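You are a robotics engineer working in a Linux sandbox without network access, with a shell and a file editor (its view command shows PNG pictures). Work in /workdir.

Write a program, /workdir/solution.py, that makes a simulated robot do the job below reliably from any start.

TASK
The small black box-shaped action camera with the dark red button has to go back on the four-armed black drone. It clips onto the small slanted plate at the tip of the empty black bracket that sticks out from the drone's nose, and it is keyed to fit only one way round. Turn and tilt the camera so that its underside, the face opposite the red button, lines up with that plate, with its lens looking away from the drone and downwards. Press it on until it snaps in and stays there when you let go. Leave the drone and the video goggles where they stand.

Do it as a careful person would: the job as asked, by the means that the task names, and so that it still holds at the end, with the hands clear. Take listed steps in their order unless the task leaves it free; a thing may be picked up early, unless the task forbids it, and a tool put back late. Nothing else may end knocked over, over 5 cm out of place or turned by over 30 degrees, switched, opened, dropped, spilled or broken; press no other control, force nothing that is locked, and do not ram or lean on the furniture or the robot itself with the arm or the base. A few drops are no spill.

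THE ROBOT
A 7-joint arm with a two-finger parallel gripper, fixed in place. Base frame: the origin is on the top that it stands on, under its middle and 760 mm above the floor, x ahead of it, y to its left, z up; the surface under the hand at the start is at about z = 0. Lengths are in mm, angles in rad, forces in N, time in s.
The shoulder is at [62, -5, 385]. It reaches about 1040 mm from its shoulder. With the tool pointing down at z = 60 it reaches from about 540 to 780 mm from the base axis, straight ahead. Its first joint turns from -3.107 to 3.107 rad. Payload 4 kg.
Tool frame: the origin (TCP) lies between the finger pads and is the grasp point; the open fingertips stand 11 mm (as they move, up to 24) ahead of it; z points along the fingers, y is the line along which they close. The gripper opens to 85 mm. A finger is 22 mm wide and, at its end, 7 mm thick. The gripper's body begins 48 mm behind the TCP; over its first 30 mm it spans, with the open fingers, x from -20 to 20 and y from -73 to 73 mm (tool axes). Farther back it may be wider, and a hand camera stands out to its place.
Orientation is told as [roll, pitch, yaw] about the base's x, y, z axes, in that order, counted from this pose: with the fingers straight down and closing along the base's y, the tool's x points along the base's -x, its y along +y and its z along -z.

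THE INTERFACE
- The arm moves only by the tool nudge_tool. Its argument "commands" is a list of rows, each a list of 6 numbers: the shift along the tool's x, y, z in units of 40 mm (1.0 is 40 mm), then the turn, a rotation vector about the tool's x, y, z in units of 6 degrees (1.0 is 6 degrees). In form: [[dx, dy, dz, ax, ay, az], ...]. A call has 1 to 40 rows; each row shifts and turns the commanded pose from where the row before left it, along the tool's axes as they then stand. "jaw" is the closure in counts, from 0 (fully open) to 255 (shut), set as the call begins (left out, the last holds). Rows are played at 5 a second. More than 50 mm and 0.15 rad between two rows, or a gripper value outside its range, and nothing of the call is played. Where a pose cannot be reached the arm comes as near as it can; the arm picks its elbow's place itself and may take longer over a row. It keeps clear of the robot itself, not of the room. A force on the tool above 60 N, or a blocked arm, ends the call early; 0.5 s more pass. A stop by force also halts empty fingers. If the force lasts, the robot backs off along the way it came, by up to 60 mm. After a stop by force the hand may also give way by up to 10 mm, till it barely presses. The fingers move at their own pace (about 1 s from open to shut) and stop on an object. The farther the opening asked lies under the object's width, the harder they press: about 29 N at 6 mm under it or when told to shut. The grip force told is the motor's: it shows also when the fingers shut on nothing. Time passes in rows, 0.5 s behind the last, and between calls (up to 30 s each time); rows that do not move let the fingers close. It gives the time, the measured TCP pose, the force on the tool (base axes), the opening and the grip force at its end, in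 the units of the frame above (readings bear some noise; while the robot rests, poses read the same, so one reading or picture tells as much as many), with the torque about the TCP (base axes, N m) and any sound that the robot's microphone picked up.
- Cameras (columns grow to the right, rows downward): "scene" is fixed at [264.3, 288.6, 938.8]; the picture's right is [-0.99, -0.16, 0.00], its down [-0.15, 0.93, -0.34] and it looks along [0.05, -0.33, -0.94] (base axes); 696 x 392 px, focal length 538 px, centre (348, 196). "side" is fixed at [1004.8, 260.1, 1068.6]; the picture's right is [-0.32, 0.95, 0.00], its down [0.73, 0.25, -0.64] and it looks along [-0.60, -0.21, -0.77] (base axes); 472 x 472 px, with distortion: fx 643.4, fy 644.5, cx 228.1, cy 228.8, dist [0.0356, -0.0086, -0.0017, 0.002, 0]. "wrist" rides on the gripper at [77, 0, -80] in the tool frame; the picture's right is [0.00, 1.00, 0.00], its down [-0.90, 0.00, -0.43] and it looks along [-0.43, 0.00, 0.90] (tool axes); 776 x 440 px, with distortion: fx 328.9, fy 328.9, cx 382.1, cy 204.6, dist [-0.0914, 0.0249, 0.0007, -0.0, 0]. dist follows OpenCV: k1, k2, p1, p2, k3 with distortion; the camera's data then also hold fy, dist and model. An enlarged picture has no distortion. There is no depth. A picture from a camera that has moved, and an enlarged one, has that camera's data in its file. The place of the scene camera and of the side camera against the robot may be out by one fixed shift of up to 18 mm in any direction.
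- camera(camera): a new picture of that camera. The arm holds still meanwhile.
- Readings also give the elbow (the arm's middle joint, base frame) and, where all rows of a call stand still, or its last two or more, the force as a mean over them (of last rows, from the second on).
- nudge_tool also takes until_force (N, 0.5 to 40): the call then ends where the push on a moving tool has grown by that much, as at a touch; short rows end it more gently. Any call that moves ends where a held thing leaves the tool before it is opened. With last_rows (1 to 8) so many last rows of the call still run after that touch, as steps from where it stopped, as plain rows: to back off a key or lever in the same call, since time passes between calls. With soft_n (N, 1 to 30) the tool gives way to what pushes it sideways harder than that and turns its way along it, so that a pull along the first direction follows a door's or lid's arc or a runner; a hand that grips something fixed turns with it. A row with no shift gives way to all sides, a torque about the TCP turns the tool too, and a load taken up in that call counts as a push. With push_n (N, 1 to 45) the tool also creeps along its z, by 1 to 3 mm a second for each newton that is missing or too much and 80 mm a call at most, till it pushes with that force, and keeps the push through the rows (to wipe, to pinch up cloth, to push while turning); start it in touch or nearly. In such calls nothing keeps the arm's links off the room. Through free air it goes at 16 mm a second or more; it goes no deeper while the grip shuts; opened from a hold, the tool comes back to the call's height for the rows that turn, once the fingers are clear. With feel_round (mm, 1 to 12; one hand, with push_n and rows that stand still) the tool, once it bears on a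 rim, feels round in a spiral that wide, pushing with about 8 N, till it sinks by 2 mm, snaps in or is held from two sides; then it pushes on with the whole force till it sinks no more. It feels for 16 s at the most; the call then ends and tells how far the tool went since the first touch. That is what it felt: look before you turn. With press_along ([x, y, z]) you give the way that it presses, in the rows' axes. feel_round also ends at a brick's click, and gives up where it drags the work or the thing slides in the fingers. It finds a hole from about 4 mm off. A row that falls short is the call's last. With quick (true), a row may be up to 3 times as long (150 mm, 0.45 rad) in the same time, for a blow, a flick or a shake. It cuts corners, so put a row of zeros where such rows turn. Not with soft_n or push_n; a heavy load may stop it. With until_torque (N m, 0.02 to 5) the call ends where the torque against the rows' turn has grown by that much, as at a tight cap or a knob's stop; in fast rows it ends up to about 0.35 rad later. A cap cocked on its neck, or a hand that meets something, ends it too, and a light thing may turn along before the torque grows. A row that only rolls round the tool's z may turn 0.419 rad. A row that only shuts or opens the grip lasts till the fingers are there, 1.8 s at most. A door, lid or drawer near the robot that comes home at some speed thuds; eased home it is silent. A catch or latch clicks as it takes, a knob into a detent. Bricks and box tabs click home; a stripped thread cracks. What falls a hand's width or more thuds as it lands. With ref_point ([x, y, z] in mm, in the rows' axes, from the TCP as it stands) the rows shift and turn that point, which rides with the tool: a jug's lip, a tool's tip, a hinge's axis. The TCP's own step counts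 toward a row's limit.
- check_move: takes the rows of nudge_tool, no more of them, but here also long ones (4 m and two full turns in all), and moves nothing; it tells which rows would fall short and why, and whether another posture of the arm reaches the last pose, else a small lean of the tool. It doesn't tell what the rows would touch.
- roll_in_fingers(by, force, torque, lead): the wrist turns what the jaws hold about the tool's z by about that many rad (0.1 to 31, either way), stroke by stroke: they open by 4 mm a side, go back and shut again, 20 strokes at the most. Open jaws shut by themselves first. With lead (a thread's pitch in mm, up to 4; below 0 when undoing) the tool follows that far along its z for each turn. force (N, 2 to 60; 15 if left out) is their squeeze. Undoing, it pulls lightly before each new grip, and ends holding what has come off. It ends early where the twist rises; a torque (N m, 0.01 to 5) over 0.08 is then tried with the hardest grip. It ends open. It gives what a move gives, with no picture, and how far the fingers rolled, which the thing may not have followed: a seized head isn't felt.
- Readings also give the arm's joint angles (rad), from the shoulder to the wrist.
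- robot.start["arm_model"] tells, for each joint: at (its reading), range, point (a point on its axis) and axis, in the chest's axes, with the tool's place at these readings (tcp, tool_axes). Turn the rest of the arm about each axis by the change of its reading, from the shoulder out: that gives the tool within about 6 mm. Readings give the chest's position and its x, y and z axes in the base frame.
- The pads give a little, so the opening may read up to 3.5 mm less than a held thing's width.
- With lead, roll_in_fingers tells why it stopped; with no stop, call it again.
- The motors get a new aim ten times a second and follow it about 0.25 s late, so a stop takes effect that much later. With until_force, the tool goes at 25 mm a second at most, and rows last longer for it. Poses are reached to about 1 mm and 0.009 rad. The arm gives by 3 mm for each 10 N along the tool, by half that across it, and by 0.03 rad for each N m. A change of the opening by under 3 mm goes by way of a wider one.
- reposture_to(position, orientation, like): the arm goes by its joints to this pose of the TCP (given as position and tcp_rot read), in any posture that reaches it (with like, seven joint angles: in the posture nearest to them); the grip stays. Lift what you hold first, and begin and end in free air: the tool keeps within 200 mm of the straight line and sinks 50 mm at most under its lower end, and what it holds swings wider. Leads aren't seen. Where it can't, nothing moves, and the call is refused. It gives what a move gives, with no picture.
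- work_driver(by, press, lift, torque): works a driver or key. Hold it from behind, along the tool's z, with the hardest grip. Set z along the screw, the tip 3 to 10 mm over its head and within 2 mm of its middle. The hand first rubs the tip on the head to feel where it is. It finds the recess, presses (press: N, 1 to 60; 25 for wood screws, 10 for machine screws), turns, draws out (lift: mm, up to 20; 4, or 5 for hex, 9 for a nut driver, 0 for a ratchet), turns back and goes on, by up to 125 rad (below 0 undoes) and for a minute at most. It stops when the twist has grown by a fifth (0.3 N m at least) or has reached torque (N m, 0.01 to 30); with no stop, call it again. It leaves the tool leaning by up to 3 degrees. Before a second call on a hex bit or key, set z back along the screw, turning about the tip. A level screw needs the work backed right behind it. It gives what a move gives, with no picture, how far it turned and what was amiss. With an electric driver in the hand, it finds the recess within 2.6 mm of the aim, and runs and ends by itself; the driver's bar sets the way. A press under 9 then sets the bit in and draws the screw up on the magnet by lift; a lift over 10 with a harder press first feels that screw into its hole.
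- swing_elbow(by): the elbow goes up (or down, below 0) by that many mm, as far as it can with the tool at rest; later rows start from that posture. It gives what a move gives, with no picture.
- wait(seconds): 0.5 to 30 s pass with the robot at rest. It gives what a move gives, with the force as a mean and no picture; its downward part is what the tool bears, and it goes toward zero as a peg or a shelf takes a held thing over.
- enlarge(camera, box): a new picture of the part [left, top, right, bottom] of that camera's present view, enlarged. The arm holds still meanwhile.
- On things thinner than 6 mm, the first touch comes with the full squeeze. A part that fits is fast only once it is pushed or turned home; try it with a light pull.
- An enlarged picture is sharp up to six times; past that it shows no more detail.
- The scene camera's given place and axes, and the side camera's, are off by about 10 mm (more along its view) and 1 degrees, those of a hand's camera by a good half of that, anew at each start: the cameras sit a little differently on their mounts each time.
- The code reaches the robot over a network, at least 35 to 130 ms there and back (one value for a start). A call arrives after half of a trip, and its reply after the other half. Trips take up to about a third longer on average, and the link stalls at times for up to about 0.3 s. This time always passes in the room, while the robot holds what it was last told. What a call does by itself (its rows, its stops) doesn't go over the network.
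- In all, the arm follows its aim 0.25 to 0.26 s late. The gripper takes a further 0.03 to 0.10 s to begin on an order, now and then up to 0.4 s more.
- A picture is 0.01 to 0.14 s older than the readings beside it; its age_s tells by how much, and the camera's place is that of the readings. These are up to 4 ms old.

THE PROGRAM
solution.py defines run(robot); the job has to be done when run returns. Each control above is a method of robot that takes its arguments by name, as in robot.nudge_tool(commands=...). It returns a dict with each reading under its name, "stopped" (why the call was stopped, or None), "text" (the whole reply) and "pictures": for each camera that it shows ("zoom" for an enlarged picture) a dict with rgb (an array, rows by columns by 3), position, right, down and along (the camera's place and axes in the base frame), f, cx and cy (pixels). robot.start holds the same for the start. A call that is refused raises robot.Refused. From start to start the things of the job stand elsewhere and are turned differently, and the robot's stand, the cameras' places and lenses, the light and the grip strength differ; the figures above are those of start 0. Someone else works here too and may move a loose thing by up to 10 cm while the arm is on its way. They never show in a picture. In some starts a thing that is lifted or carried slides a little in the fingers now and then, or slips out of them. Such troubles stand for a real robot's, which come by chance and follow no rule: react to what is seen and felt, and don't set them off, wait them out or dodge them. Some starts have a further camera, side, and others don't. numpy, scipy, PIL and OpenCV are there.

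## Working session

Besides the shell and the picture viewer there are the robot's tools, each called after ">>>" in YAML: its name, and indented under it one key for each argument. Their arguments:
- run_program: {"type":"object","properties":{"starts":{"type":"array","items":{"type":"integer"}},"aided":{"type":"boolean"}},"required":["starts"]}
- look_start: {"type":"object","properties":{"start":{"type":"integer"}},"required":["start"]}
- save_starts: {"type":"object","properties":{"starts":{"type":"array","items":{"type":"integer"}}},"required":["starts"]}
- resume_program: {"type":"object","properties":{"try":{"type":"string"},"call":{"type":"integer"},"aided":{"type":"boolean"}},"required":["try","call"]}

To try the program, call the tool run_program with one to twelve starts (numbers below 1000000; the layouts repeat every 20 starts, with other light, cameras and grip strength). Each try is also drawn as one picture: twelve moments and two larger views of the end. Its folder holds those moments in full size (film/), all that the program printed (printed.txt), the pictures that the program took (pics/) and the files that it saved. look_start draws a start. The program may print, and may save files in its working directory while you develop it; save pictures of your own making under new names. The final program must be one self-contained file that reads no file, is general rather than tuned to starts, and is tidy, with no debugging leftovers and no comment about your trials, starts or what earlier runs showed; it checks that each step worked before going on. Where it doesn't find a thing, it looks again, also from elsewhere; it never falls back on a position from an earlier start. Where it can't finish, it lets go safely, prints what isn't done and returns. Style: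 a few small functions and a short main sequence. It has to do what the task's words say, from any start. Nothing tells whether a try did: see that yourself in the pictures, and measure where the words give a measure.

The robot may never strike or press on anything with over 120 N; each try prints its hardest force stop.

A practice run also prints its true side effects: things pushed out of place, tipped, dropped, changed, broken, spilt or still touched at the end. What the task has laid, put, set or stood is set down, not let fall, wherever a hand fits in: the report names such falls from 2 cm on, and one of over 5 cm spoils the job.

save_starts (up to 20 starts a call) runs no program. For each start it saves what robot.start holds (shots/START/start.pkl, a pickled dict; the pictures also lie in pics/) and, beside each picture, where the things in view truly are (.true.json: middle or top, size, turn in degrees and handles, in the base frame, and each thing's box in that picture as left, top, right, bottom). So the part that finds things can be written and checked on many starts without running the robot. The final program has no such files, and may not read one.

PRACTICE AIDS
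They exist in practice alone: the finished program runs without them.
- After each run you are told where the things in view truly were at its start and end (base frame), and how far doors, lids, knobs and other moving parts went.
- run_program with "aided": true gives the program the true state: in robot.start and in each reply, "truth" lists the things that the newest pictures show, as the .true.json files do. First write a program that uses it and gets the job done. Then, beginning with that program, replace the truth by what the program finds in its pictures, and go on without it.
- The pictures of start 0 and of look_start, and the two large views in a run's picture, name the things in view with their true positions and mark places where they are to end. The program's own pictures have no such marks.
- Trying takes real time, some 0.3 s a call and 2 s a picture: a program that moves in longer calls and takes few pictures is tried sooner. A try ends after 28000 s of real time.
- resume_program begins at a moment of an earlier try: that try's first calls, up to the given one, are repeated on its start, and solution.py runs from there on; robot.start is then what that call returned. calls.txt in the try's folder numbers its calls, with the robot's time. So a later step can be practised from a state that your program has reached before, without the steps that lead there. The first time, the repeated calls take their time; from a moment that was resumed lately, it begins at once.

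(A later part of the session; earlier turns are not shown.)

>>> run_program:
  starts: [31,37,38,39]

```text
start 31: the program ran to its end; ended at 165 s after 75 calls; force stops 0; side effects: none; picture: runs/014_start31/film.png
truly, at the start (base frame, mm): camera tilt mount middle [557.0, -110.0, 145.0], turned to -0.0 degrees (shut 0.0, open 45.0); front right motor middle [327.0, -87.0, 210.0], turned to -0.0 degrees (shut 0.0, open 360.0); camera record button middle [330.0, 180.0, 46.0], slid to -0.0 (shut 0.0, open 1.0); camera power button middle [384.0, 180.0, 24.0], slid to -0.0 (shut 0.0, open 1.0); action camera middle [350.0, 175.0, 23.0], turned 0.0 degrees; transmitter beeper button middle [393.0, -90.0, 57.0], slid to -0.0 (shut 0.0, open 1.0); transmitter bind button middle [380.0, -86.0, 57.0], slid to -0.0 (shut 0.0, open 1.0); transmitter calibrate button middle [407.0, -94.0, 57.0], slid to -0.0 (shut 0.0, open 1.0); second goggles side strap middle [511.0, 2.0, 17.0]; transmitter power button middle [367.0, -82.0, 57.0], slid to -0.0 (shut 0.0, open 1.0); goggles top strap middle [602.0, -3.0, 41.0]; throttle stick middle [430.0, -142.0, 68.0], turned to -25.0 degrees (shut -25.0, open 25.0); pitch stick middle [314.0, -117.0, 70.0], turned to 0.0 degrees (shut 0.0, open 25.0); goggles head pad middle [590.0, 47.0, 4.0], turned -171.0 degrees; yaw gimbal middle [427.0, -151.0, 52.0], turned to 0.0 degrees (shut 0.0, open 25.0); roll gimbal middle [314.0, -117.0, 51.0], turned to -0.0 degrees (shut 0.0, open 25.0)
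truly, at the end (base frame, mm): camera tilt mount middle [557.0, -110.0, 145.0], turned to -0.0 degrees (shut 0.0, open 45.0); camera record button middle [577.0, -59.0, 146.0], slid to -0.0 (shut 0.0, open 1.0); action camera middle [557.0, -81.0, 142.0], turned 180.0 degrees; camera power button middle [523.0, -81.0, 146.0], slid to -0.0 (shut 0.0, open 1.0); goggles top strap middle [602.0, -3.0, 41.0]; second goggles side strap middle [511.0, 2.0, 17.0]; front right motor middle [327.0, -87.0, 210.0], turned to 0.0 degrees (shut 0.0, open 360.0); goggles head pad middle [590.0, 47.0, 4.0], turned -171.0 degrees; front left motor middle [787.0, -88.0, 210.0], turned to 0.0 degrees (shut 0.0, open 360.0); goggles antenna middle [671.0, -168.0, 125.0], turned -170.0 degrees; video goggles middle [615.0, -107.0, 43.0], turned -170.0 degrees; first goggles side strap middle [674.0, 34.0, 18.0]; goggles menu button middle [614.0, -175.0, 83.0], slid to -0.0 (shut 0.0, open 1.0); goggles band up button middle [626.0, -173.0, 83.0], slid to -0.0 (shut 0.0, open 1.0); goggles channel up button middle [637.0, -170.0, 83.0], slid to -0.0 (shut 0.0, open 1.0); transmitter calibrate button middle [407.0, -94.0, 57.0], slid to -0.0 (shut 0.0, open 1.0)
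truly, parts that move: camera tilt mount turns from 0 (shut) to 45 (open) degrees: -0 at the start, -0 to -0 on the way, -0 at the end; front right motor turns from 0 (shut) to 360 (open) degrees: -0 at the start, -0 to -0 on the way, 0 at the end; camera record button slides from 0 (shut) to 1 (open) mm: -0 at the start, -0 to -0 on the way, -0 at the end; camera power button slides from 0 (shut) to 1 (open) mm: -0 at the start, -0 to -0 on the way, -0 at the end; transmitter beeper button slides from 0 (shut) to 1 (open) mm: -0 at the start, -0 to -0 on the way, -0 at the end; transmitter bind button slides from 0 (shut) to 1 (open) mm: -0 at the start, -0 to -0 on the way, -0 at the end; transmitter calibrate button slides from 0 (shut) to 1 (open) mm: -0 at the start, -0 to -0 on the way, -0 at the end; transmitter power button slides from 0 (shut) to 1 (open) mm: -0 at the start, -0 to -0 on the way, -0 at the end
The camera is on the drone.

start 37: the program ran to its end; ended at 164 s after 72 calls; force stops 0; side effects: none; picture: runs/014_start37/film.png
truly, at the start (base frame, mm): camera tilt mount middle [557.0, -110.0, 145.0], turned to -0.0 degrees (shut 0.0, open 45.0); drone bind button middle [506.0, -272.0, 204.0], slid to -0.0 (shut 0.0, open 1.0); front right motor middle [327.0, -87.0, 210.0], turned to -0.0 degrees (shut 0.0, open 360.0); quadcopter drone middle [553.0, -323.0, 134.0], turned 180.0 degrees; transmitter arm switch middle [410.0, -208.0, 60.0], turned to -22.0 degrees (shut -22.0, open 22.0); transmitter mode switch middle [421.0, -194.0, 61.0], turned to -22.0 degrees (shut -22.0, open 22.0); throttle stick middle [430.0, -142.0, 68.0], turned to -25.0 degrees (shut -25.0, open 25.0); transmitter volume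 knob middle [399.0, -196.0, 56.0], turned to 0.0 degrees (shut 0.0, open 240.0); yaw gimbal middle [427.0, -151.0, 52.0], turned to 0.0 degrees (shut 0.0, open 25.0); gps mast middle [555.0, -426.0, 290.0], turned to -0.0 degrees (shut 0.0, open 80.0); pitch stick middle [314.0, -117.0, 70.0], turned to 0.0 degrees (shut 0.0, open 25.0); transmitter calibrate button middle [407.0, -94.0, 57.0], slid to -0.0 (shut 0.0, open 1.0); outer telemetry antenna middle [498.0, -443.0, 212.0], turned to 0.0 degrees (shut 0.0, open 90.0); transmitter backlight switch middle [303.0, -161.0, 60.0], turned to -22.0 degrees (shut -22.0, open 22.0); transmitter beeper button middle [393.0, -90.0, 57.0], slid to -0.0 (shut 0.0, open 1.0); transmitter bind button middle [380.0, -86.0, 57.0], slid to -0.0 (shut 0.0, open 1.0)
truly, at the end (base frame, mm): camera tilt mount middle [557.0, -110.0, 145.0], turned to 0.1 degrees (shut 0.0, open 45.0); camera record button middle [577.0, -59.0, 146.0], slid to -0.0 (shut 0.0, open 1.0); action camera middle [557.0, -81.0, 142.0], turned 180.0 degrees; camera power button middle [523.0, -81.0, 146.0], slid to -0.0 (shut 0.0, open 1.0); goggles top strap middle [602.0, -3.0, 41.0]; second goggles side strap middle [511.0, 2.0, 17.0]; front right motor middle [327.0, -87.0, 210.0], turned to 0.0 degrees (shut 0.0, open 360.0); goggles head pad middle [590.0, 47.0, 4.0], turned -171.0 degrees; front left motor middle [787.0, -88.0, 210.0], turned to 0.0 degrees (shut 0.0, open 360.0); goggles antenna middle [671.0, -168.0, 125.0], turned -170.0 degrees; video goggles middle [615.0, -107.0, 43.0], turned -170.0 degrees; first goggles side strap middle [674.0, 34.0, 18.0]; goggles menu button middle [614.0, -175.0, 83.0], slid to -0.0 (shut 0.0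, open 1.0); goggles band up button middle [626.0, -173.0, 83.0], slid to -0.0 (shut 0.0, open 1.0); goggles channel up button middle [637.0, -170.0, 83.0], slid to -0.0 (shut 0.0, open 1.0); goggles power button middle [649.0, -168.0, 83.0], slid to -0.0 (shut 0.0, open 1.0)
truly, parts that move: camera tilt mount turns from 0 (shut) to 45 (open) degrees: -0 at the start, -0 to 0.1 on the way, 0.1 at the end; drone bind button slides from 0 (shut) to 1 (open) mm: -0 at the start, -0 to -0 on the way, -0 at the end; front right motor turns from 0 (shut) to 360 (open) degrees: -0 at the start, -0 to -0 on the way, 0 at the end; transmitter arm switch turns from -22 (shut) to 22 (open) degrees: -22 at the start, -22 to -22 on the way, -22 at the end; transmitter mode switch turns from -22 (shut) to 22 (open) degrees: -22 at the start, -22 to -22 on the way, -22 at the end; throttle stick turns from -25 (shut) to 25 (open) degrees: -25 at the start, -25 to -25 on the way, -25 at the end; transmitter volume knob turns from 0 (shut) to 240 (open) degrees: 0 at the start, 0 to 0 on the way, 0 at the end; yaw gimbal turns from 0 (shut) to 25 (open) degrees: 0 at the start, 0 to 0 on the way, 0 at the end
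The camera is on the drone.

start 38: the program ran to its end; ended at 156 s after 71 calls; force stops 0; side effects: none; picture: runs/014_start38/film.png
truly, at the start (base frame, mm): camera tilt mount middle [557.0, -110.0, 145.0], turned to -0.0 degrees (shut 0.0, open 45.0); front right motor middle [327.0, -87.0, 210.0], turned to -0.0 degrees (shut 0.0, open 360.0); goggles top strap middle [602.0, -3.0, 41.0]; front left motor middle [787.0, -88.0, 210.0], turned to -0.0 degrees (shut 0.0, open 360.0); second goggles side strap middle [511.0, 2.0, 17.0]; goggles head pad middle [590.0, 47.0, 4.0], turned -171.0 degrees; goggles antenna middle [671.0, -168.0, 125.0], turned -170.0 degrees; first goggles side strap middle [674.0, 34.0, 18.0]; transmitter calibrate button middle [407.0, -94.0, 57.0], slid to -0.0 (shut 0.0, open 1.0); transmitter beeper button middle [393.0, -90.0, 57.0], slid to -0.0 (shut 0.0, open 1.0); video goggles middle [615.0, -107.0, 43.0], turned -170.0 degrees; transmitter bind button middle [380.0, -86.0, 57.0], slid to -0.0 (shut 0.0, open 1.0); goggles band down button middle [595.0, -178.0, 83.0], slid to -0.0 (shut 0.0, open 1.0); throttle stick middle [430.0, -142.0, 68.0], turned to -25.0 degrees (shut -25.0, open 25.0); transmitter power button middle [367.0, -82.0, 57.0], slid to -0.0 (shut 0.0, open 1.0); camera power button middle [384.0, 180.0, 24.0], slid to -0.0 (shut 0.0, open 1.0)
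truly, at the end (base frame, mm): camera tilt mount middle [557.0, -110.0, 145.0], turned to 0.4 degrees (shut 0.0, open 45.0); camera record button middle [577.0, -59.0, 146.0], slid to -0.0 (shut 0.0, open 1.0); action camera middle [557.0, -81.0, 142.0], turned 180.0 degrees; camera power button middle [523.0, -81.0, 146.0], slid to -0.0 (shut 0.0, open 1.0); goggles top strap middle [602.0, -3.0, 41.0]; second goggles side strap middle [511.0, 2.0, 17.0]; goggles head pad middle [590.0, 47.0, 4.0], turned -171.0 degrees; front left motor middle [787.0, -88.0, 210.0], turned to 0.0 degrees (shut 0.0, open 360.0); front right motor middle [327.0, -87.0, 210.0], turned to 0.0 degrees (shut 0.0, open 360.0); goggles antenna middle [671.0, -168.0, 125.0], turned -170.0 degrees; video goggles middle [615.0, -107.0, 43.0], turned -170.0 degrees; first goggles side strap middle [674.0, 34.0, 18.0]; goggles menu button middle [614.0, -175.0, 83.0], slid to -0.0 (shut 0.0, open 1.0); goggles band up button middle [626.0, -173.0, 83.0], slid to -0.0 (shut 0.0, open 1.0); goggles channel up button middle [637.0, -170.0, 83.0], slid to -0.0 (shut 0.0, open 1.0); goggles power button middle [649.0, -168.0, 83.0], slid to -0.0 (shut 0.0, open 1.0)
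truly, parts that move: camera tilt mount turns from 0 (shut) to 45 (open) degrees: -0 at the start, -0 to 0.6 on the way, 0.4 at the end; front right motor turns from 0 (shut) to 360 (open) degrees: -0 at the start, -0 to -0 on the way, 0 at the end; front left motor turns from 0 (shut) to 360 (open) degrees: -0 at the start, -0 to -0 on the way, 0 at the end; transmitter calibrate button slides from 0 (shut) to 1 (open) mm: -0 at the start, -0 to -0 on the way, -0 at the end; transmitter beeper button slides from 0 (shut) to 1 (open) mm: -0 at the start, -0 to -0 on the way, -0 at the end; transmitter bind button slides from 0 (shut) to 1 (open) mm: -0 at the start, -0 to -0 on the way, -0 at the end; goggles band down button slides from 0 (shut) to 1 (open) mm: -0 at the start, -0 to -0 on the way, -0 at the end; throttle stick turns from -25 (shut) to 25 (open) degrees: -25 at the start, -25 to -25 on the way, -25 at the end
The camera is on the drone.

start 39: the program ran to its end; ended at 152 s after 68 calls; force stops 0; side effects: none; picture: runs/014_start39/film.png
truly, at the start (base frame, mm): camera tilt mount middle [507.0, -110.0, 145.0], turned to -0.0 degrees (shut 0.0, open 45.0); front left motor middle [737.0, -88.0, 210.0], turned to -0.0 degrees (shut 0.0, open 360.0); goggles top strap middle [552.0, -3.0, 41.0]; goggles antenna middle [621.0, -168.0, 125.0], turned -170.0 degrees; goggles channel up button middle [587.0, -170.0, 83.0], slid to -0.0 (shut 0.0, open 1.0); goggles band up button middle [576.0, -173.0, 83.0], slid to -0.0 (shut 0.0, open 1.0); goggles menu button middle [564.0, -175.0, 83.0], slid to -0.0 (shut 0.0, open 1.0); goggles power button middle [599.0, -168.0, 83.0], slid to -0.0 (shut 0.0, open 1.0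); video goggles middle [565.0, -107.0, 43.0], turned -170.0 degrees; goggles band down button middle [545.0, -178.0, 83.0], slid to -0.0 (shut 0.0, open 1.0); goggles search button middle [632.0, -161.0, 83.0], slid to -0.0 (shut 0.0, open 1.0); front right motor middle [277.0, -87.0, 210.0], turned to -0.0 degrees (shut 0.0, open 360.0); first goggles side strap middle [624.0, 34.0, 18.0]; second goggles side strap middle [461.0, 2.0, 17.0]; goggles head pad middle [540.0, 47.0, 4.0], turned -171.0 degrees; second receiver stub antenna middle [671.0, -13.0, 12.0], turned to -0.0 degrees (shut 0.0, open 90.0)
truly, at the end (base frame, mm): camera tilt mount middle [507.0, -110.0, 145.0], turned to -0.0 degrees (shut 0.0, open 45.0); camera record button middle [527.0, -59.0, 146.0], slid to -0.0 (shut 0.0, open 1.0); action camera middle [507.0, -81.0, 142.0], turned 180.0 degrees; camera power button middle [473.0, -81.0, 146.0], slid to -0.0 (shut 0.0, open 1.0); goggles top strap middle [552.0, -3.0, 41.0]; second goggles side strap middle [461.0, 2.0, 17.0]; goggles head pad middle [540.0, 47.0, 4.0], turned -171.0 degrees; front right motor middle [277.0, -87.0, 210.0], turned to 0.0 degrees (shut 0.0, open 360.0); front left motor middle [737.0, -88.0, 210.0], turned to 0.0 degrees (shut 0.0, open 360.0); goggles antenna middle [621.0, -168.0, 125.0], turned -170.0 degrees; video goggles middle [565.0, -107.0, 43.0], turned -170.0 degrees; first goggles side strap middle [624.0, 34.0, 18.0]; goggles menu button middle [564.0, -175.0, 83.0], slid to -0.0 (shut 0.0, open 1.0); goggles band up button middle [576.0, -173.0, 83.0], slid to -0.0 (shut 0.0, open 1.0); goggles channel up button middle [587.0, -170.0, 83.0], slid to -0.0 (shut 0.0, open 1.0); goggles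 power button middle [599.0, -168.0, 83.0], slid to -0.0 (shut 0.0, open 1.0)
truly, parts that move: camera tilt mount turns from 0 (shut) to 45 (open) degrees: -0 at the start, -0 to -0 on the way, -0 at the end; front left motor turns from 0 (shut) to 360 (open) degrees: -0 at the start, -0 to -0 on the way, 0 at the end; goggles channel up button slides from 0 (shut) to 1 (open) mm: -0 at the start, -0 to -0 on the way, -0 at the end; goggles band up button slides from 0 (shut) to 1 (open) mm: -0 at the start, -0 to -0 on the way, -0 at the end; goggles menu button slides from 0 (shut) to 1 (open) mm: -0 at the start, -0 to -0 on the way, -0 at the end; goggles power button slides from 0 (shut) to 1 (open) mm: -0 at the start, -0 to -0 on the way, -0 at the end; goggles band down button slides from 0 (shut) to 1 (open) mm: -0 at the start, -0 to -0 on the way, -0 at the end; goggles search button slides from 0 (shut) to 1 (open) mm: -0 at the start, -0 to -0 on the way, -0 at the end
The camera is on the drone.
```

```bash
cd /workdir && ls && cat build.sh && wc -l src/*.py && cat src/10_geom.py src/20_model.py src/30_view.py
```

```text
008_start0.npy
008_start4.npy
008_start8.npy
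H.pkl
ba.py
body.py
build.sh
dev.py
devtail.py
dl.sh
h1.npy
lib.py
m1.py
m2.py
mont.py
old
pics
runs
shape.py
shots
solution.py
src
start0
t1.py
t2.py
t3.py
t4.py
t5.py
t6.py
t7.py
t8.py
t9.py
tab.py
tol.py
view
vw.py
#!/bin/bash
cd /workdir; cat src/*.py > solution.py
for x in "$@"; do cat $x >> solution.py; done
python -c "import solution"
   64 src/10_geom.py
   34 src/20_model.py
  128 src/30_view.py
   59 src/40_spot.py
   95 src/50_hand.py
  160 src/60_steps.py
  540 total
"""Clip the action camera onto the plate at the tip of the drone's bracket.

Both are measured with the hand camera, by fitting their outlines to pictures from several
sides. Lengths are in mm, angles in degrees, and a pose is a 4 x 4 matrix.
"""
import contextlib
import copy
import itertools
from collections import namedtuple

import cv2
import numpy as np
from numpy.linalg import inv, norm
from scipy import ndimage
from scipy.spatial.transform import Rotation


class Setback(Exception):
    """A step hasn't worked."""


# ---------------------------------------------------------------- poses and shapes

def frame(shift=(0, 0, 0), turn=(0, 0, 0)):
    """The pose with this origin and rotation vector."""
    return axes_frame(shift, *Rotation.from_rotvec(turn, degrees=True).as_matrix().T)


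def axes_frame(origin, x, y, z):
    return np.vstack([np.column_stack([x, y, z, origin]), [0, 0, 0, 1]]).astype(float)


def turn_of(pose):
    return Rotation.from_matrix(pose[:3, :3]).as_rotvec(degrees=True)


def place(pose, points):
    return np.asarray(points, float) @ pose[:3, :3].T + pose[:3, 3]


def raised(pose, by):
    return frame((0, 0, by)) @ pose


def near(a, b, distance, angle):
    return norm(a[:3, 3] - b[:3, 3]) < distance and norm(turn_of(inv(a) @ b)) < angle


def bearing(vector):
    return np.degrees(np.arctan2(vector[1], vector[0]))


def block(xs, ys, zs, radius=0.0):
    """Corners of a box whose edges along y are rounded."""
    arc = np.linspace(0, np.pi / 2, 7 if radius else 1)
    return np.array([(x - sx * radius * (1 - np.cos(a)), y, z - sz * radius * (1 - np.sin(a)))
                     for x, sx in zip(xs, (-1, 1)) for z, sz in zip(zs, (-1, 1))
                     for y in ys for a in arc])


def rod(x, ys, z, radius):
    """Corners of a cylinder along y."""
    return block((x - radius, x + radius), ys, (z - radius, z + radius), radius)


# A model is a list of layers: convex parts, and the channel of a picture that rises at their
# outline. A crosswise layer counts only the edges that run across the picture.
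Layer = namedtuple("Layer", "channel parts crosswise", defaults=[False])

# The action camera. Origin: middle of the underside; z to the red button, -y along the lens.
BODY = np.vstack([block((-33, 33), (-14.3, 14.3), (0, 44), 8),
                  block((-32, 32), (-15.5, 15.5), (1, 43), 7)])
LENS = rod(16, (-21.5, -15), 25.1, 11.6)
HATCH = block((-8.7, 24.5), (-4.5, 11.1), (43, 46.1))
POWER_KEY = block((32, 35.5), (-3.1, 6.1), (17.8, 28.8))
BUTTON = block((-26.8, -13.2), (-3.9, 6.7), (45, 46.3))
CAMERA = [Layer("light", [BODY, LENS, HATCH, POWER_KEY, BUTTON]), Layer("unred", [BUTTON])]
CAMERA_ENDS = [layer._replace(crosswise=True) for layer in CAMERA]
MIDDLE = (0, 0, 22)
GRASP = frame((-11, 0, 33), (0, 180, 0))        # the tool, clear of the lens and of both keys

# The drone's bracket. Origin: middle of the upright plate's face; y out of the nose, z up.
PLATE = block((-10.7, 10.7), (-4.1, 0), (-10.7, 10.7), 0.8)
YOKE = [block((-6.8, 6.8), (-30.6, -4.1), (-1.5, 5.1)), block((-11.7, 11.7), (-40.7, -30.6), (-1, 8.4))]
for side in (-1, 1):
    YOKE += [rod(28.9 * side, (-53.4, -37.5), 2.8, 7.2), rod(28.9 * side, (-120, -53.4), 2.8, 5.3),
             np.array([(x * side, y, z) for z in (-0.9, 8.4)
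                       for x, y in ((11.7, -31.1), (9.7, -40.7), (23.3, -37.8), (23.3, -47.8))])]
SCREW = rod(0, (9.4, 9.5), -35.6, 2.6)[:, [0, 2, 1]]
BRACKET = [Layer("light", [PLATE, *YOKE]), Layer("dark", [SCREW])]
BRACKET_HEIGHT = 145                            # above the drone's feet
HINGE = frame((0, -8.3, 1.8))                   # the plate tilts about its x
SEAT = axes_frame((0, 1.7, 0), (-1, 0, 0), (0, 0, 1), (0, 1, 0))     # the camera on the plate

# The open gripper, in the tool frame.
GRIPPER = [np.vstack([block((-15, 15), (38 * s, 58 * s), (0, 16)), block((-24, 24), (30 * s, 80 * s), (-55, -25))])
           for s in (-1, 1)] + [block((-24, 24), (-60, 60), (-60, -44))]


# ---------------------------------------------------------------- pictures

EDGE_CONTRAST = 0.04
Fit = namedtuple("Fit", "pose mounting shares")


class View:
    """A picture of the hand camera, with the pose it was taken from."""

    def __init__(self, picture, tool, mounting):
        self.picture, self.tool = picture, tool
        self.told = axes_frame(*(picture[k] for k in ("position", "right", "down", "along")))
        self.mounting = mounting        # the camera's true pose, counted from the told one
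        self.rgb = cv2.GaussianBlur(picture["rgb"].astype(np.float32), (0, 0), 0.8)
        self.grey = self.rgb.mean(2)
        white = np.median(self.rgb[self.grey >= np.percentile(self.grey, 85)], axis=0)
        red, green, blue = np.moveaxis(self.rgb / white, 2, 0)
        self.light = self.grey / white.mean()
        self.dark = -self.light
        self.unred = -2 * (red - green) / (red + green + blue + 0.1)

    @property
    def pose(self):
        return self.told @ self.mounting

    def project(self, points, pose=None):
        local = place(inv(self.pose if pose is None else pose), points)
        flat = local[..., :2] / np.maximum(local[..., 2:], 1)
        k1, k2 = self.picture.get("dist", (0, 0))[:2]
        r2 = (flat ** 2).sum(-1, keepdims=True)
        centre = self.picture["cx"], self.picture["cy"]
        return flat * (1 + k1 * r2 + k2 * r2 ** 2) * self.picture["f"] + centre

    def mm_per_pixel(self, point):
        return max(place(inv(self.pose), point)[2], 1) / self.picture["f"]


def sample(image, pixels):
    """The image at these (column, row) places; NaN outside it."""
    return ndimage.map_coordinates(image, [pixels[..., 1], pixels[..., 0]], order=1, cval=np.nan)


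def outline(view, parts, pose):
    """Points on the silhouette of convex parts, and the outward normals in the picture."""
    spacing = 1.0 / view.mm_per_pixel(pose[:3, 3])
    hulls, rims = [], []
    for part in parts:
        pixels = view.project(place(pose, part))
        ring = cv2.convexHull(pixels.astype(np.float32), returnPoints=False).ravel()
        ring = np.append(ring, ring[0])
        sides = np.diff(pixels[ring], axis=0)
        lengths = norm(sides, axis=1) + 1e-9
        normals = sides[:, ::-1] * (1, -1) / lengths[:, None]
        hulls.append((normals, (normals * pixels[ring[1:]]).sum(1)))
        ends = np.r_[0, np.cumsum(lengths)]
        at = np.linspace(0, ends[-1], int(np.clip(ends[-1] / spacing, 4, 400)), endpoint=False)
        rims.append(np.column_stack([*(np.interp(at, ends, column) for column in part[ring].T),
                                     normals[np.searchsorted(ends, at, "right") - 1]]))
    points, normals = np.hsplit(np.vstack(rims), [3])
    beside = view.project(place(pose, points)) + normals * spacing
    free = np.all([(beside @ sides.T > offsets).any(1) for sides, offsets in hulls], axis=0)
    return points[free], normals[free]


def find_edges(view, layer, pose, reach):
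    """Match the silhouette to rising edges of a channel within `reach` mm of it."""
    points, normals = outline(view, layer.parts, pose)
    if layer.crosswise:
        across = np.abs(normals[:, 1]) > 0.7
        points, normals = points[across], normals[across]
    scale = view.mm_per_pixel(pose[:3, 3])
    pixels = view.project(place(pose, points))
    steps = np.arange(-int(reach / scale) - 3, int(reach / scale) + 4)
    profile = sample(getattr(view, layer.channel), pixels[:, None] + steps[:, None] * normals[:, None])
    rise = np.nan_to_num(profile[:, 2:] - profile[:, :-2])
    peak = 1 + (rise * np.exp(-0.5 * (steps[1:-1] * scale / reach) ** 2))[:, 1:-1].argmax(1)
    before, top, after = (rise[np.arange(len(rise)), peak + k] for k in (-1, 0, 1))
    shift = steps[1 + peak] + np.clip((after - before) / (2 * (2 * top - before - after) + 1e-9), -1, 1)
    found = top > EDGE_CONTRAST
    return points, normals, pixels + shift[:, None] * normals, found


def fit(views, model, pose, slack, reach, mounting_slack=(0, 0)):
    """Move `pose` till the model's silhouettes lie on the pictures' edges.

    `slack` tells how far the pose may be off along and about its own axes, `mounting_slack`
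    the same for the hand camera's mounting, which is then refined too. Returns the pose,
    the mounting and, for each view and layer of the model, the share of matched outline.
    """
    sigma = np.r_[slack, np.repeat(mounting_slack, 3)].astype(float)
    free = np.flatnonzero(sigma)
    start, mounting, x = pose, views[0].mounting, np.zeros(len(free))

    def unpack(x):
        full = np.zeros(12)
        full[free] = x * sigma[free]
        return start @ frame(full[:3], full[3:6]), mounting @ frame(full[6:9], full[9:])

    def misses(x):
        pose, hand = unpack(x)
        return [((view.project(place(pose, points), view.told @ hand) - edges) * normals).sum(1)
                * view.mm_per_pixel(start[:3, 3]) + 1e3 * ~found
                for view, (points, normals, edges, found) in matches]

    for width in np.repeat(np.geomspace(reach, 0.8, 5), 2):
        pose, hand = unpack(x)
        moved = [copy.copy(view) for view in views]
        for view in moved:
            view.mounting = hand
        matches = [(view, find_edges(view, layer, pose, width)) for view in moved for layer in model]
        for _ in range(2):
            miss = np.concatenate(misses(x))
            slope = np.column_stack([np.concatenate(misses(x + 1e-3 * e)) - miss
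                                     for e in np.eye(len(x))]) * 1e3
            weighted = slope.T / (1 + (2.5 * miss / width) ** 2) ** 2
            x = x - np.linalg.solve(weighted @ slope + np.eye(len(x)), weighted @ miss + x)
    shares = [np.mean(np.abs(miss) < 0.5) for miss in misses(x)]
    return Fit(*unpack(x), np.reshape(shares, (len(views), -1)))


def merit(found):
    return found.shares.sum() + found.shares[:, 0].sum()


def best_fit(views, model, guesses, *limits):
    return max((fit(views, model, guess, *limits) for guess in guesses), key=merit)
```

```bash
cd /workdir && cat src/40_spot.py src/50_hand.py
```

```text
CELL = 2.0
PLAN = np.stack(np.meshgrid(np.arange(0, 1000, CELL), np.arange(-800, 800, CELL)), -1)


def floor_plan(view, height):
    """The picture laid onto a level plane: 0 for dark, 1 for light, NaN where it isn't seen."""
    shade = np.clip((view.light - 0.3) / 0.3, 0, 1)
    for part in GRIPPER:
        hull = cv2.convexHull(view.project(place(view.tool, part), view.told).astype(np.int32))
        cv2.fillConvexPoly(shade, hull, np.nan)
    return sample(shade, view.project(np.insert(PLAN, 2, height, axis=-1)))


def spot(views, inside, outside, height, yaws):
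    """The likeliest poses of a dark shape on lighter ground, best first."""
    plans = np.array([floor_plan(view, height) for view in views])
    seen = np.isfinite(plans).sum(0)
    plan = np.where(seen, np.nansum(plans, 0) / np.maximum(seen, 1), 0.3).astype(np.float32)
    kernel = (outside / outside.sum() - 1.5 * inside / inside.sum()).astype(np.float32)
    middle = (len(kernel) // 2,) * 2
    scores = np.array([cv2.filter2D(plan, -1, cv2.warpAffine(
        kernel, cv2.getRotationMatrix2D(middle, -yaw, 1), kernel.shape)) for yaw in yaws])
    best = scores.max(0)
    peaks = np.argwhere((best == ndimage.maximum_filter(best, 15)) & (best > 0.2))
    peaks = peaks[np.argsort(-best[tuple(peaks.T)])[:4]]
    return [frame((*PLAN[i, j], height), (0, 0, yaws[scores[:, i, j].argmax()])) for i, j in peaks]


def spot_camera(views):
    radius = CELL * np.hypot(*np.mgrid[-30:31, -30:31])
    return spot(views, radius < 15, (radius > 46) & (radius < 60), MIDDLE[2], [0])


def spot_bracket(views):
    inside = np.zeros((131, 131), np.uint8)
    for part in (PLATE, *YOKE):
        cv2.fillConvexPoly(inside, cv2.convexHull(np.int32(16 * (part[:, :2] / CELL + 65))), 1, shift=4)
    away, deep = (ndimage.distance_transform_edt(inside == k) for k in (0, 1))
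    outside = (away > 1) & (away < 5)
    outside[:8] = False                         # the rods run on into the drone
    return spot(views, deep > 1, outside, BRACKET_HEIGHT, np.arange(0, 360, 4.0))


def resting_poses(view, spotted):
    """Every way in which the camera could rest to make the dark patch seen at this place."""
    patches, _ = ndimage.label(floor_plan(view, 35) < 0.3)
    beside = patches[norm(PLAN - spotted[:2, 3], axis=-1) < 20]
    if not beside.any():
        return []
    cells = PLAN[patches == np.bincount(beside[beside > 0]).argmax()]
    centre, _, angle = cv2.minAreaRect(cells.astype(np.float32))
    poses = []
    for face, quarter in itertools.product(FACES, range(4)):
        pose = frame((*centre, 0), (0, 0, angle + 90 * quarter)) @ frame(turn=face) @ inv(frame(MIDDLE))
        poses.append(raised(pose, -place(pose, BODY)[:, 2].min()))
    return poses

FACES=[(0,0,0),(90,0,0),(-90,0,0),(0,90,0),(0,-90,0),(180,0,0)]

# ---------------------------------------------------------------- the hand

OPEN, AJAR, LOOSE, SHUT = 0, 60, 110, 255
STILL = [[0.0] * 6] * 3
ABOVE_ALL = 380


class Hand:
    """The gripper and the camera that rides on it."""

    def __init__(self, robot):
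        self.robot, self.reading, self.mounting = robot, robot.start, np.eye(4)
        self.taken_at = None            # the tool's pose at the last grasp
        self.first = View(robot.start["pictures"]["wrist"], self.pose, self.mounting)
        self.eye = inv(self.pose) @ self.first.told

    @property
    def pose(self):
        axes = Rotation.from_euler("xyz", self.reading["tcp_rot"]).as_matrix() * (-1, 1, -1)
        return axes_frame(self.reading["position"], *axes.T)

    @property
    def holds(self):
        return 20 < self.reading["grip_width"] < 42 and self.reading["grip_force"] > 5

    def nudge(self, rows, **options):
        """Play the rows; returns why they were stopped, if they were."""
        for first in range(0, len(rows), 40):
            self.reading = self.robot.nudge_tool(commands=rows[first:first + 40], **options)
            if self.reading["stopped"]:
                return self.reading["stopped"]

    def grip(self, jaw):
        self.nudge(STILL * 2, jaw=jaw)

    def rows_to(self, goal, step=35):
        """Rows of a straight move, with the roll going the way round that the wrist has room for."""
        way = inv(self.pose) @ goal
        axis = np.cross((0, 0, 1), way[:3, 2])
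        swing = axis / (norm(axis) + 1e-12) * np.degrees(np.arctan2(norm(axis), way[2, 2]))
        roll = turn_of(frame(turn=-swing) @ way)[2]
        if abs(roll) > 30:
            wrist = np.degrees(self.reading["joint angles"][6]) + bearing(self.pose[:, 3]) - bearing(goal[:, 3])
            roll = min((roll - 360, roll, roll + 360), key=lambda r: abs(wrist - r))
        count = int(max(norm(way[:3, 3]) / step, np.hypot(norm(swing), roll) / 8)) + 1
        path = [frame(t * way[:3, 3], t * swing) @ frame(turn=(0, 0, t * roll))
                for t in np.linspace(0, 1, count + 1)]
        return [np.r_[row[:3, 3] / 40, turn_of(row) / 6].tolist()
                for row in (inv(a) @ b for a, b in zip(path, path[1:]))]

    def move(self, goal, **options):
        stopped = self.nudge(self.rows_to(goal) + STILL, **options)
        if stopped:
            raise Setback(f"a move was stopped: {stopped}")

    def reach(self, goal, within, **options):
        """Move, and correct what the arm leaves over."""
        for _ in range(5):
            self.move(goal, **options)
            if near(self.pose, goal, within, within):
                return
        if not near(self.pose, goal, 4, 3):
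            raise Setback("the arm doesn't reach its aim")

    def travel(self, goal, height=ABOVE_ALL):
        """Move up, across at this height or higher, and down."""
        height = max(height, self.pose[2, 3], goal[2, 3])
        for pose in (raised(self.pose, height - self.pose[2, 3]), raised(goal, height - goal[2, 3]), goal):
            if not near(self.pose, pose, 5, 2):
                self.move(pose)

    def unwind(self):
        """Rise, and take a posture in which every joint has room both ways."""
        self.move(raised(self.pose, max(ABOVE_ALL + 50 - self.pose[2, 3], 0)))
        self.reading = self.robot.reposture_to(position=[480, 0, ABOVE_ALL + 50], orientation=[0, 0, -1.57],
                                               like=[0, 0.3, 0, 1.5, 0, 1.3, 1.57])

    def look(self, target=None, half=None):
        """A view of all, or an enlarged one of what lies within `half` mm of the target."""
        if target is None:
            return View(self.robot.camera(camera="wrist")["pictures"]["wrist"], self.pose, self.mounting)
        eye = self.pose @ self.eye @ self.mounting
        size = np.array(self.first.grey.shape[::-1])
        reach = np.minimum(half * self.first.picture["f"] / norm(target - eye[:3, 3]) / size[1], 0.5) * size
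        middle = np.clip(self.first.project(target, eye), reach, size - reach)
        box = np.r_[middle - reach, middle + reach].astype(int).tolist()
        return View(self.robot.enlarge(camera="wrist", box=box)["pictures"]["zoom"], self.pose, self.mounting)

    def look_from(self, target, heading, dip, distance, half=None):
        """Bring the hand camera to face the target along this heading and dip, and look."""
        gaze = frame(target, (0, 0, heading)) @ frame(turn=(0, dip, 0))
        self.travel(gaze @ axes_frame((-distance, 0, 0), (0, 1, 0), (0, 0, 1), (1, 0, 0)) @ inv(self.eye))
        return self.look(target if half else None, half)
```

```bash
cd /workdir && cat src/60_steps.py && cat devtail.py && cat dl.sh && ls runs
```

```text
# ---------------------------------------------------------------- finding and measuring

SWEEPS = ((500, -90, (-25, 0, 25)), (540, 90, (40, 12, -12, -40)))


def search(hand, name, spotter, measure):
    """Look over the table, from ever other places, till a spotted thing stands a close look."""
    for radius, heading, azimuths in SWEEPS:
        views = [hand.look_from(place(frame(turn=(0, 0, a)), (radius, 0, 0)), a + heading, 90, 520)
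                 for a in azimuths]
        for spotted in spotter(views):
            pose = measure(hand, spotted)
            if pose is not None:
                return pose
    raise Setback(f"the {name} wasn't found")


def measure_camera(hand, spotted):
    """The action camera's pose, or None. The same pictures calibrate the hand camera."""
    azimuth = bearing(spotted[:, 3])
    views = [hand.look_from(spotted[:3, 3], azimuth - 90, 90, 450, 70)]
    rough = [fit(views, CAMERA, pose, (8, 8, 8, 3, 3, 3), 5) for pose in resting_poses(views[0], spotted)]
    rough = sorted((f for f in rough if f.shares[0, 0] > 0.5), key=merit)[-6:]
    if not rough:
        return None
    middle = place(rough[-1].pose, MIDDLE)
    views += [hand.look_from(middle, azimuth + heading, dip, distance, 65)
              for heading, dip, distance in ((-110, 55, 400), (180, 65, 240), (100, 55, 400))]
    found = best_fit(views, CAMERA, [f.pose for f in rough], (8, 8, 8, 4, 4, 4), 30, (6, 1))
    if found.shares[:, 0].min() < 0.65:
        return None
    hand.mounting = found.mounting
    return found.pose


def measure_bracket(hand, spotted):
    """The poses of the bracket and of its hinged plate, or None."""
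    def look(pose, heading, dip, distance, half):
        return hand.look_from(place(pose, (0, -25, 0)), bearing(pose[:, 0]) + heading, dip, distance, half)

    views = [look(spotted, 180, 80, 350, 65)]
    guesses = [spotted @ frame((x, y, 0)) for x in (-4, 4) for y in range(-21, 22, 7)]
    rough = best_fit(views, BRACKET, guesses, (5, 5, 1, 0, 0, 4), 4)
    if rough.shares.min() < 0.4:
        return None
    views += [look(rough.pose, -120, 50, 250, 55), look(rough.pose, -90, 22, 220, 55)]
    found = fit(views, BRACKET, rough.pose, (3, 3, 3, 0.5, 0.5, 2), 4)
    if found.shares[:, 0].min() < 0.4:
        return None
    hinge = best_fit(views, [Layer("light", [place(inv(HINGE), PLATE)])],
                     [found.pose @ HINGE @ frame(turn=(tilt, 0, 0)) for tilt in range(0, 50, 15)],
                     (0, 0, 0, 8, 0, 0), 2)
    return found.pose, hinge.pose @ inv(HINGE)


def measure_grip(hand):
    """The held camera's pose in the tool frame. It can only slide and turn between the pads."""
    views = [hand.look(place(hand.pose, (5, 0, 12)), 56)]
    slides = [hand.pose @ frame((x, 0, z), (0, turn, 0)) @ inv(GRASP)
              for x in (-6, 0, 6) for z in (0, 8, 16) for turn in (-12, 0, 12, 24, 36)]
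    rough = best_fit(views, CAMERA, slides, (6, 0.7, 6, 0.5, 10, 0.5), 5)
    if not hand.holds or (rough.shares < (0.35, 0.25)).any():
        raise Setback("the camera doesn't sit right in the fingers")
    slide = inv(hand.pose) @ fit(views, CAMERA_ENDS, rough.pose, (3, 0, 3, 0, 3, 0), 1.5).pose @ GRASP
    return frame(slide[:3, 3] * (1, 0, 1), turn_of(slide) * (0, 1, 0)) @ inv(GRASP)


# ---------------------------------------------------------------- the steps

AIMS = ((0, 0), (0, 0), (2.5, 0), (-2.5, 0), (0, 2), (0, -2), (5, 0), (-5, 0))


def pick_up(hand, camera):
    """Take the camera from above, after a last look at it."""
    hand.travel(raised(camera @ GRASP, 75))
    found = fit([hand.look(place(camera, MIDDLE), 55)], CAMERA, camera, (5, 5, 0.3, 0, 0, 5), 5)
    if found.shares.min() < 0.6:
        raise Setback("the camera isn't where it was")
    hand.taken_at = found.pose @ GRASP
    hand.reach(raised(hand.taken_at, 40), 1.5, jaw=AJAR)
    hand.reach(hand.taken_at, 2, until_force=8)
    hand.grip(SHUT)
    hand.move(raised(hand.taken_at, 60))
    return measure_grip(hand)


def carry_to(hand, bracket):
    """Bring the camera before the drone's nose, and see that the drone is still there."""
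    hand.travel(bracket @ frame((-10, 110, 75), (120, 0, 0)), 0)
    found = fit([hand.look(place(bracket, (0, -25, 0)), 55)], BRACKET, bracket, (3, 3, 0, 0, 0, 2), 3)
    if found.shares[0, 0] < 0.4 or not near(found.pose, bracket, 4, 2):
        raise Setback("the drone isn't where it was")


def is_fast(hand, outward):
    """Pull lightly, and tell whether the pull is held."""
    for _ in range(10):
        hand.move(frame(outward) @ hand.pose)
        if np.dot(hand.reading["mean force"], outward) < -2.5:
            return True
    return False


def press_on(hand, plate, grip):
    """Line the underside up with the plate and press, a little aside each time, till it is fast."""
    def tool_at(gap, aim=(0, 0)):
        return plate @ frame((aim[0], gap, aim[1])) @ SEAT @ inv(grip)

    hand.move(tool_at(55))
    grip = measure_grip(hand)
    for aim in AIMS:
        hand.move(tool_at(20, aim))
        grip = measure_grip(hand)
        hand.reach(tool_at(12, aim), 1)
        hand.nudge(hand.rows_to(tool_at(-4, aim), step=2), until_force=8)
        if is_fast(hand, plate[:3, 1]):
            return
    hand.move(tool_at(80))
    raise Setback("the camera doesn't snap in")


def let_go(hand, plate):
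    """Open, draw back, and see that the camera stays on the plate."""
    hand.grip(LOOSE)
    hand.move(frame(70 * plate[:3, 1]) @ hand.pose)
    seat = plate @ SEAT
    view = hand.look_from(place(seat, MIDDLE), bearing(-plate[:, 1]), 35, 260, 55)
    if fit([view], CAMERA, seat, (2, 2, 2, 2, 2, 2), 3).shares.min() < 0.35:
        raise Setback("the camera hasn't stayed on the plate")


def clear_hand(hand):
    """Set the camera down where it was taken, if it is held, and go up with open fingers."""
    if hand.holds:
        hand.travel(raised(hand.taken_at, 75), 0)
        hand.nudge(hand.rows_to(raised(hand.taken_at, -10), step=4), until_force=4)
        hand.grip(AJAR)
    hand.unwind()
    hand.grip(OPEN)


def run(robot):
    hand = Hand(robot)
    for _ in range(5):
        try:
            clear_hand(hand)
            camera = search(hand, "action camera", spot_camera, measure_camera)
            bracket, plate = search(hand, "drone's bracket", spot_bracket, measure_bracket)
            grip = pick_up(hand, camera)
            carry_to(hand, bracket)
            press_on(hand, plate, grip)
            let_go(hand, plate)
            print("The camera is on the drone.")
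            return
        except (Setback, robot.Refused) as setback:
            print(f"Setback: {setback}.")
    with contextlib.suppress(Setback, robot.Refused):
        clear_hand(hand)
    print("Not done: the camera isn't on the drone.")


# ---- development logging
import pickle as _pk, time as _time
np.set_printoptions(precision=1,suppress=True,linewidth=170)
_LOG=[];_H=[None];_depth=[0]
def _vec(T): return np.r_[T[:3,3],turn_of(T)]
def _say(*a):
    with open('dev.txt','a') as f: print(_H[0].reading['time'] if _H[0] else 0,*a,file=f)
_look=Hand.look
def _look2(s,*a,**k):
    _H[0]=s;v=_look(s,*a,**k);v.n=len(_LOG);_LOG.append((v.picture,v.tool,v.mounting,{k:x for k,x in s.reading.items() if k!='pictures'}));return v
Hand.look=_look2
_fit=fit;_bf=best_fit
def _rep(tag,views,f): _say(tag,[v.n for v in views],_vec(f.pose),'H',_vec(f.mounting),(100*f.shares).astype(int).tolist())
def fit(views,*a,**k):
    f=_fit(views,*a,**k)
    if not _depth[0] and (len(views)>1 or a[2][0]!=8 or f.shares[0,0]>.7): _rep('fit',views,f)
    return f
def best_fit(views,*a,**k):
    _depth[0]+=1;f=_bf(views,*a,**k);_depth[0]-=1;_rep('best',views,f);return f
_spot=spot
def spot(*a):
    r=_spot(*a);_say('spot',[np.r_[p[:2,3],bearing(p[:,0])].round().tolist() for p in r]);return r
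_mg=measure_grip
def measure_grip(h):
    r=_mg(h);_say('held',_vec(r@GRASP)[[0,2,4]],h.reading['grip_width'],h.reading['grip_force']);return r
_nudge=Hand.nudge
def _nudge2(s,rows,**k):
    r=_nudge(s,rows,**k);x=s.reading
    extra=[l for l in x['text'].split('\n') if l.split(':')[0] not in ('time','position','tcp_rot','wrist_force','wrist_torque','grip_width','grip_force','joint angles','elbow','chest position','chest axes',"joints allow a turn about the tool's z of",'mean force')]
    if r or k.get('until_force') or extra: _say('nudge',len(rows),k,x['position'],'F',x['wrist_force'],'w',x['grip_width'],extra)
    return r
Hand.nudge=_nudge2
_move=Hand.move
def _move2(s,g,**k):
    _H[0]=s;_move(s,g,**k)
    _E.append(_vec(inv(g)@s.pose)[:3].round(1).tolist());_F.append(s.reading.get('mean force'))
    if not near(s.pose,g,6,2): _say('short',_vec(g),_vec(inv(g)@s.pose),s.reading['joint angles'])
Hand.move=_move2
_reach=Hand.reach
def _reach2(s,g,w,**k):
    _E.clear();_reach(s,g,w,**k);_say('reach',g[:3,3],_E)
Hand.reach=_reach2
_E=[];_F=[]
_if=is_fast
def is_fast(h,o):
    _F.clear();r=_if(h,o);_say('fast',r,[f[1] for f in _F],h.reading['position']);return r
_run=run
def run(robot):
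    try: _run(robot)
    finally: _pk.dump(_LOG,open('log.pkl','wb'))
#!/bin/bash
# condensed dev log
sed -E "s/ H \[[^]]*\]//; s/\"stopped in row[^\"]*\"/STOP/; s/ +/ /g; s/\{'until_force': ([0-9]+)\}/uf\1/" runs/$1/dev.txt
002_start1
003_start1
004_start1
005_start1
005_start2
006_start1
007_start1
008_start0
008_start4
008_start8
009_start21
010_start22
010_start23
010_start24
010_start25
010_start26
010_start27
010_start29
010_start30
011_start21
012_start21
013_start31
013_start32
013_start33
013_start34
013_start35
013_start36
014_start31
014_start37
014_start38
014_start39
```

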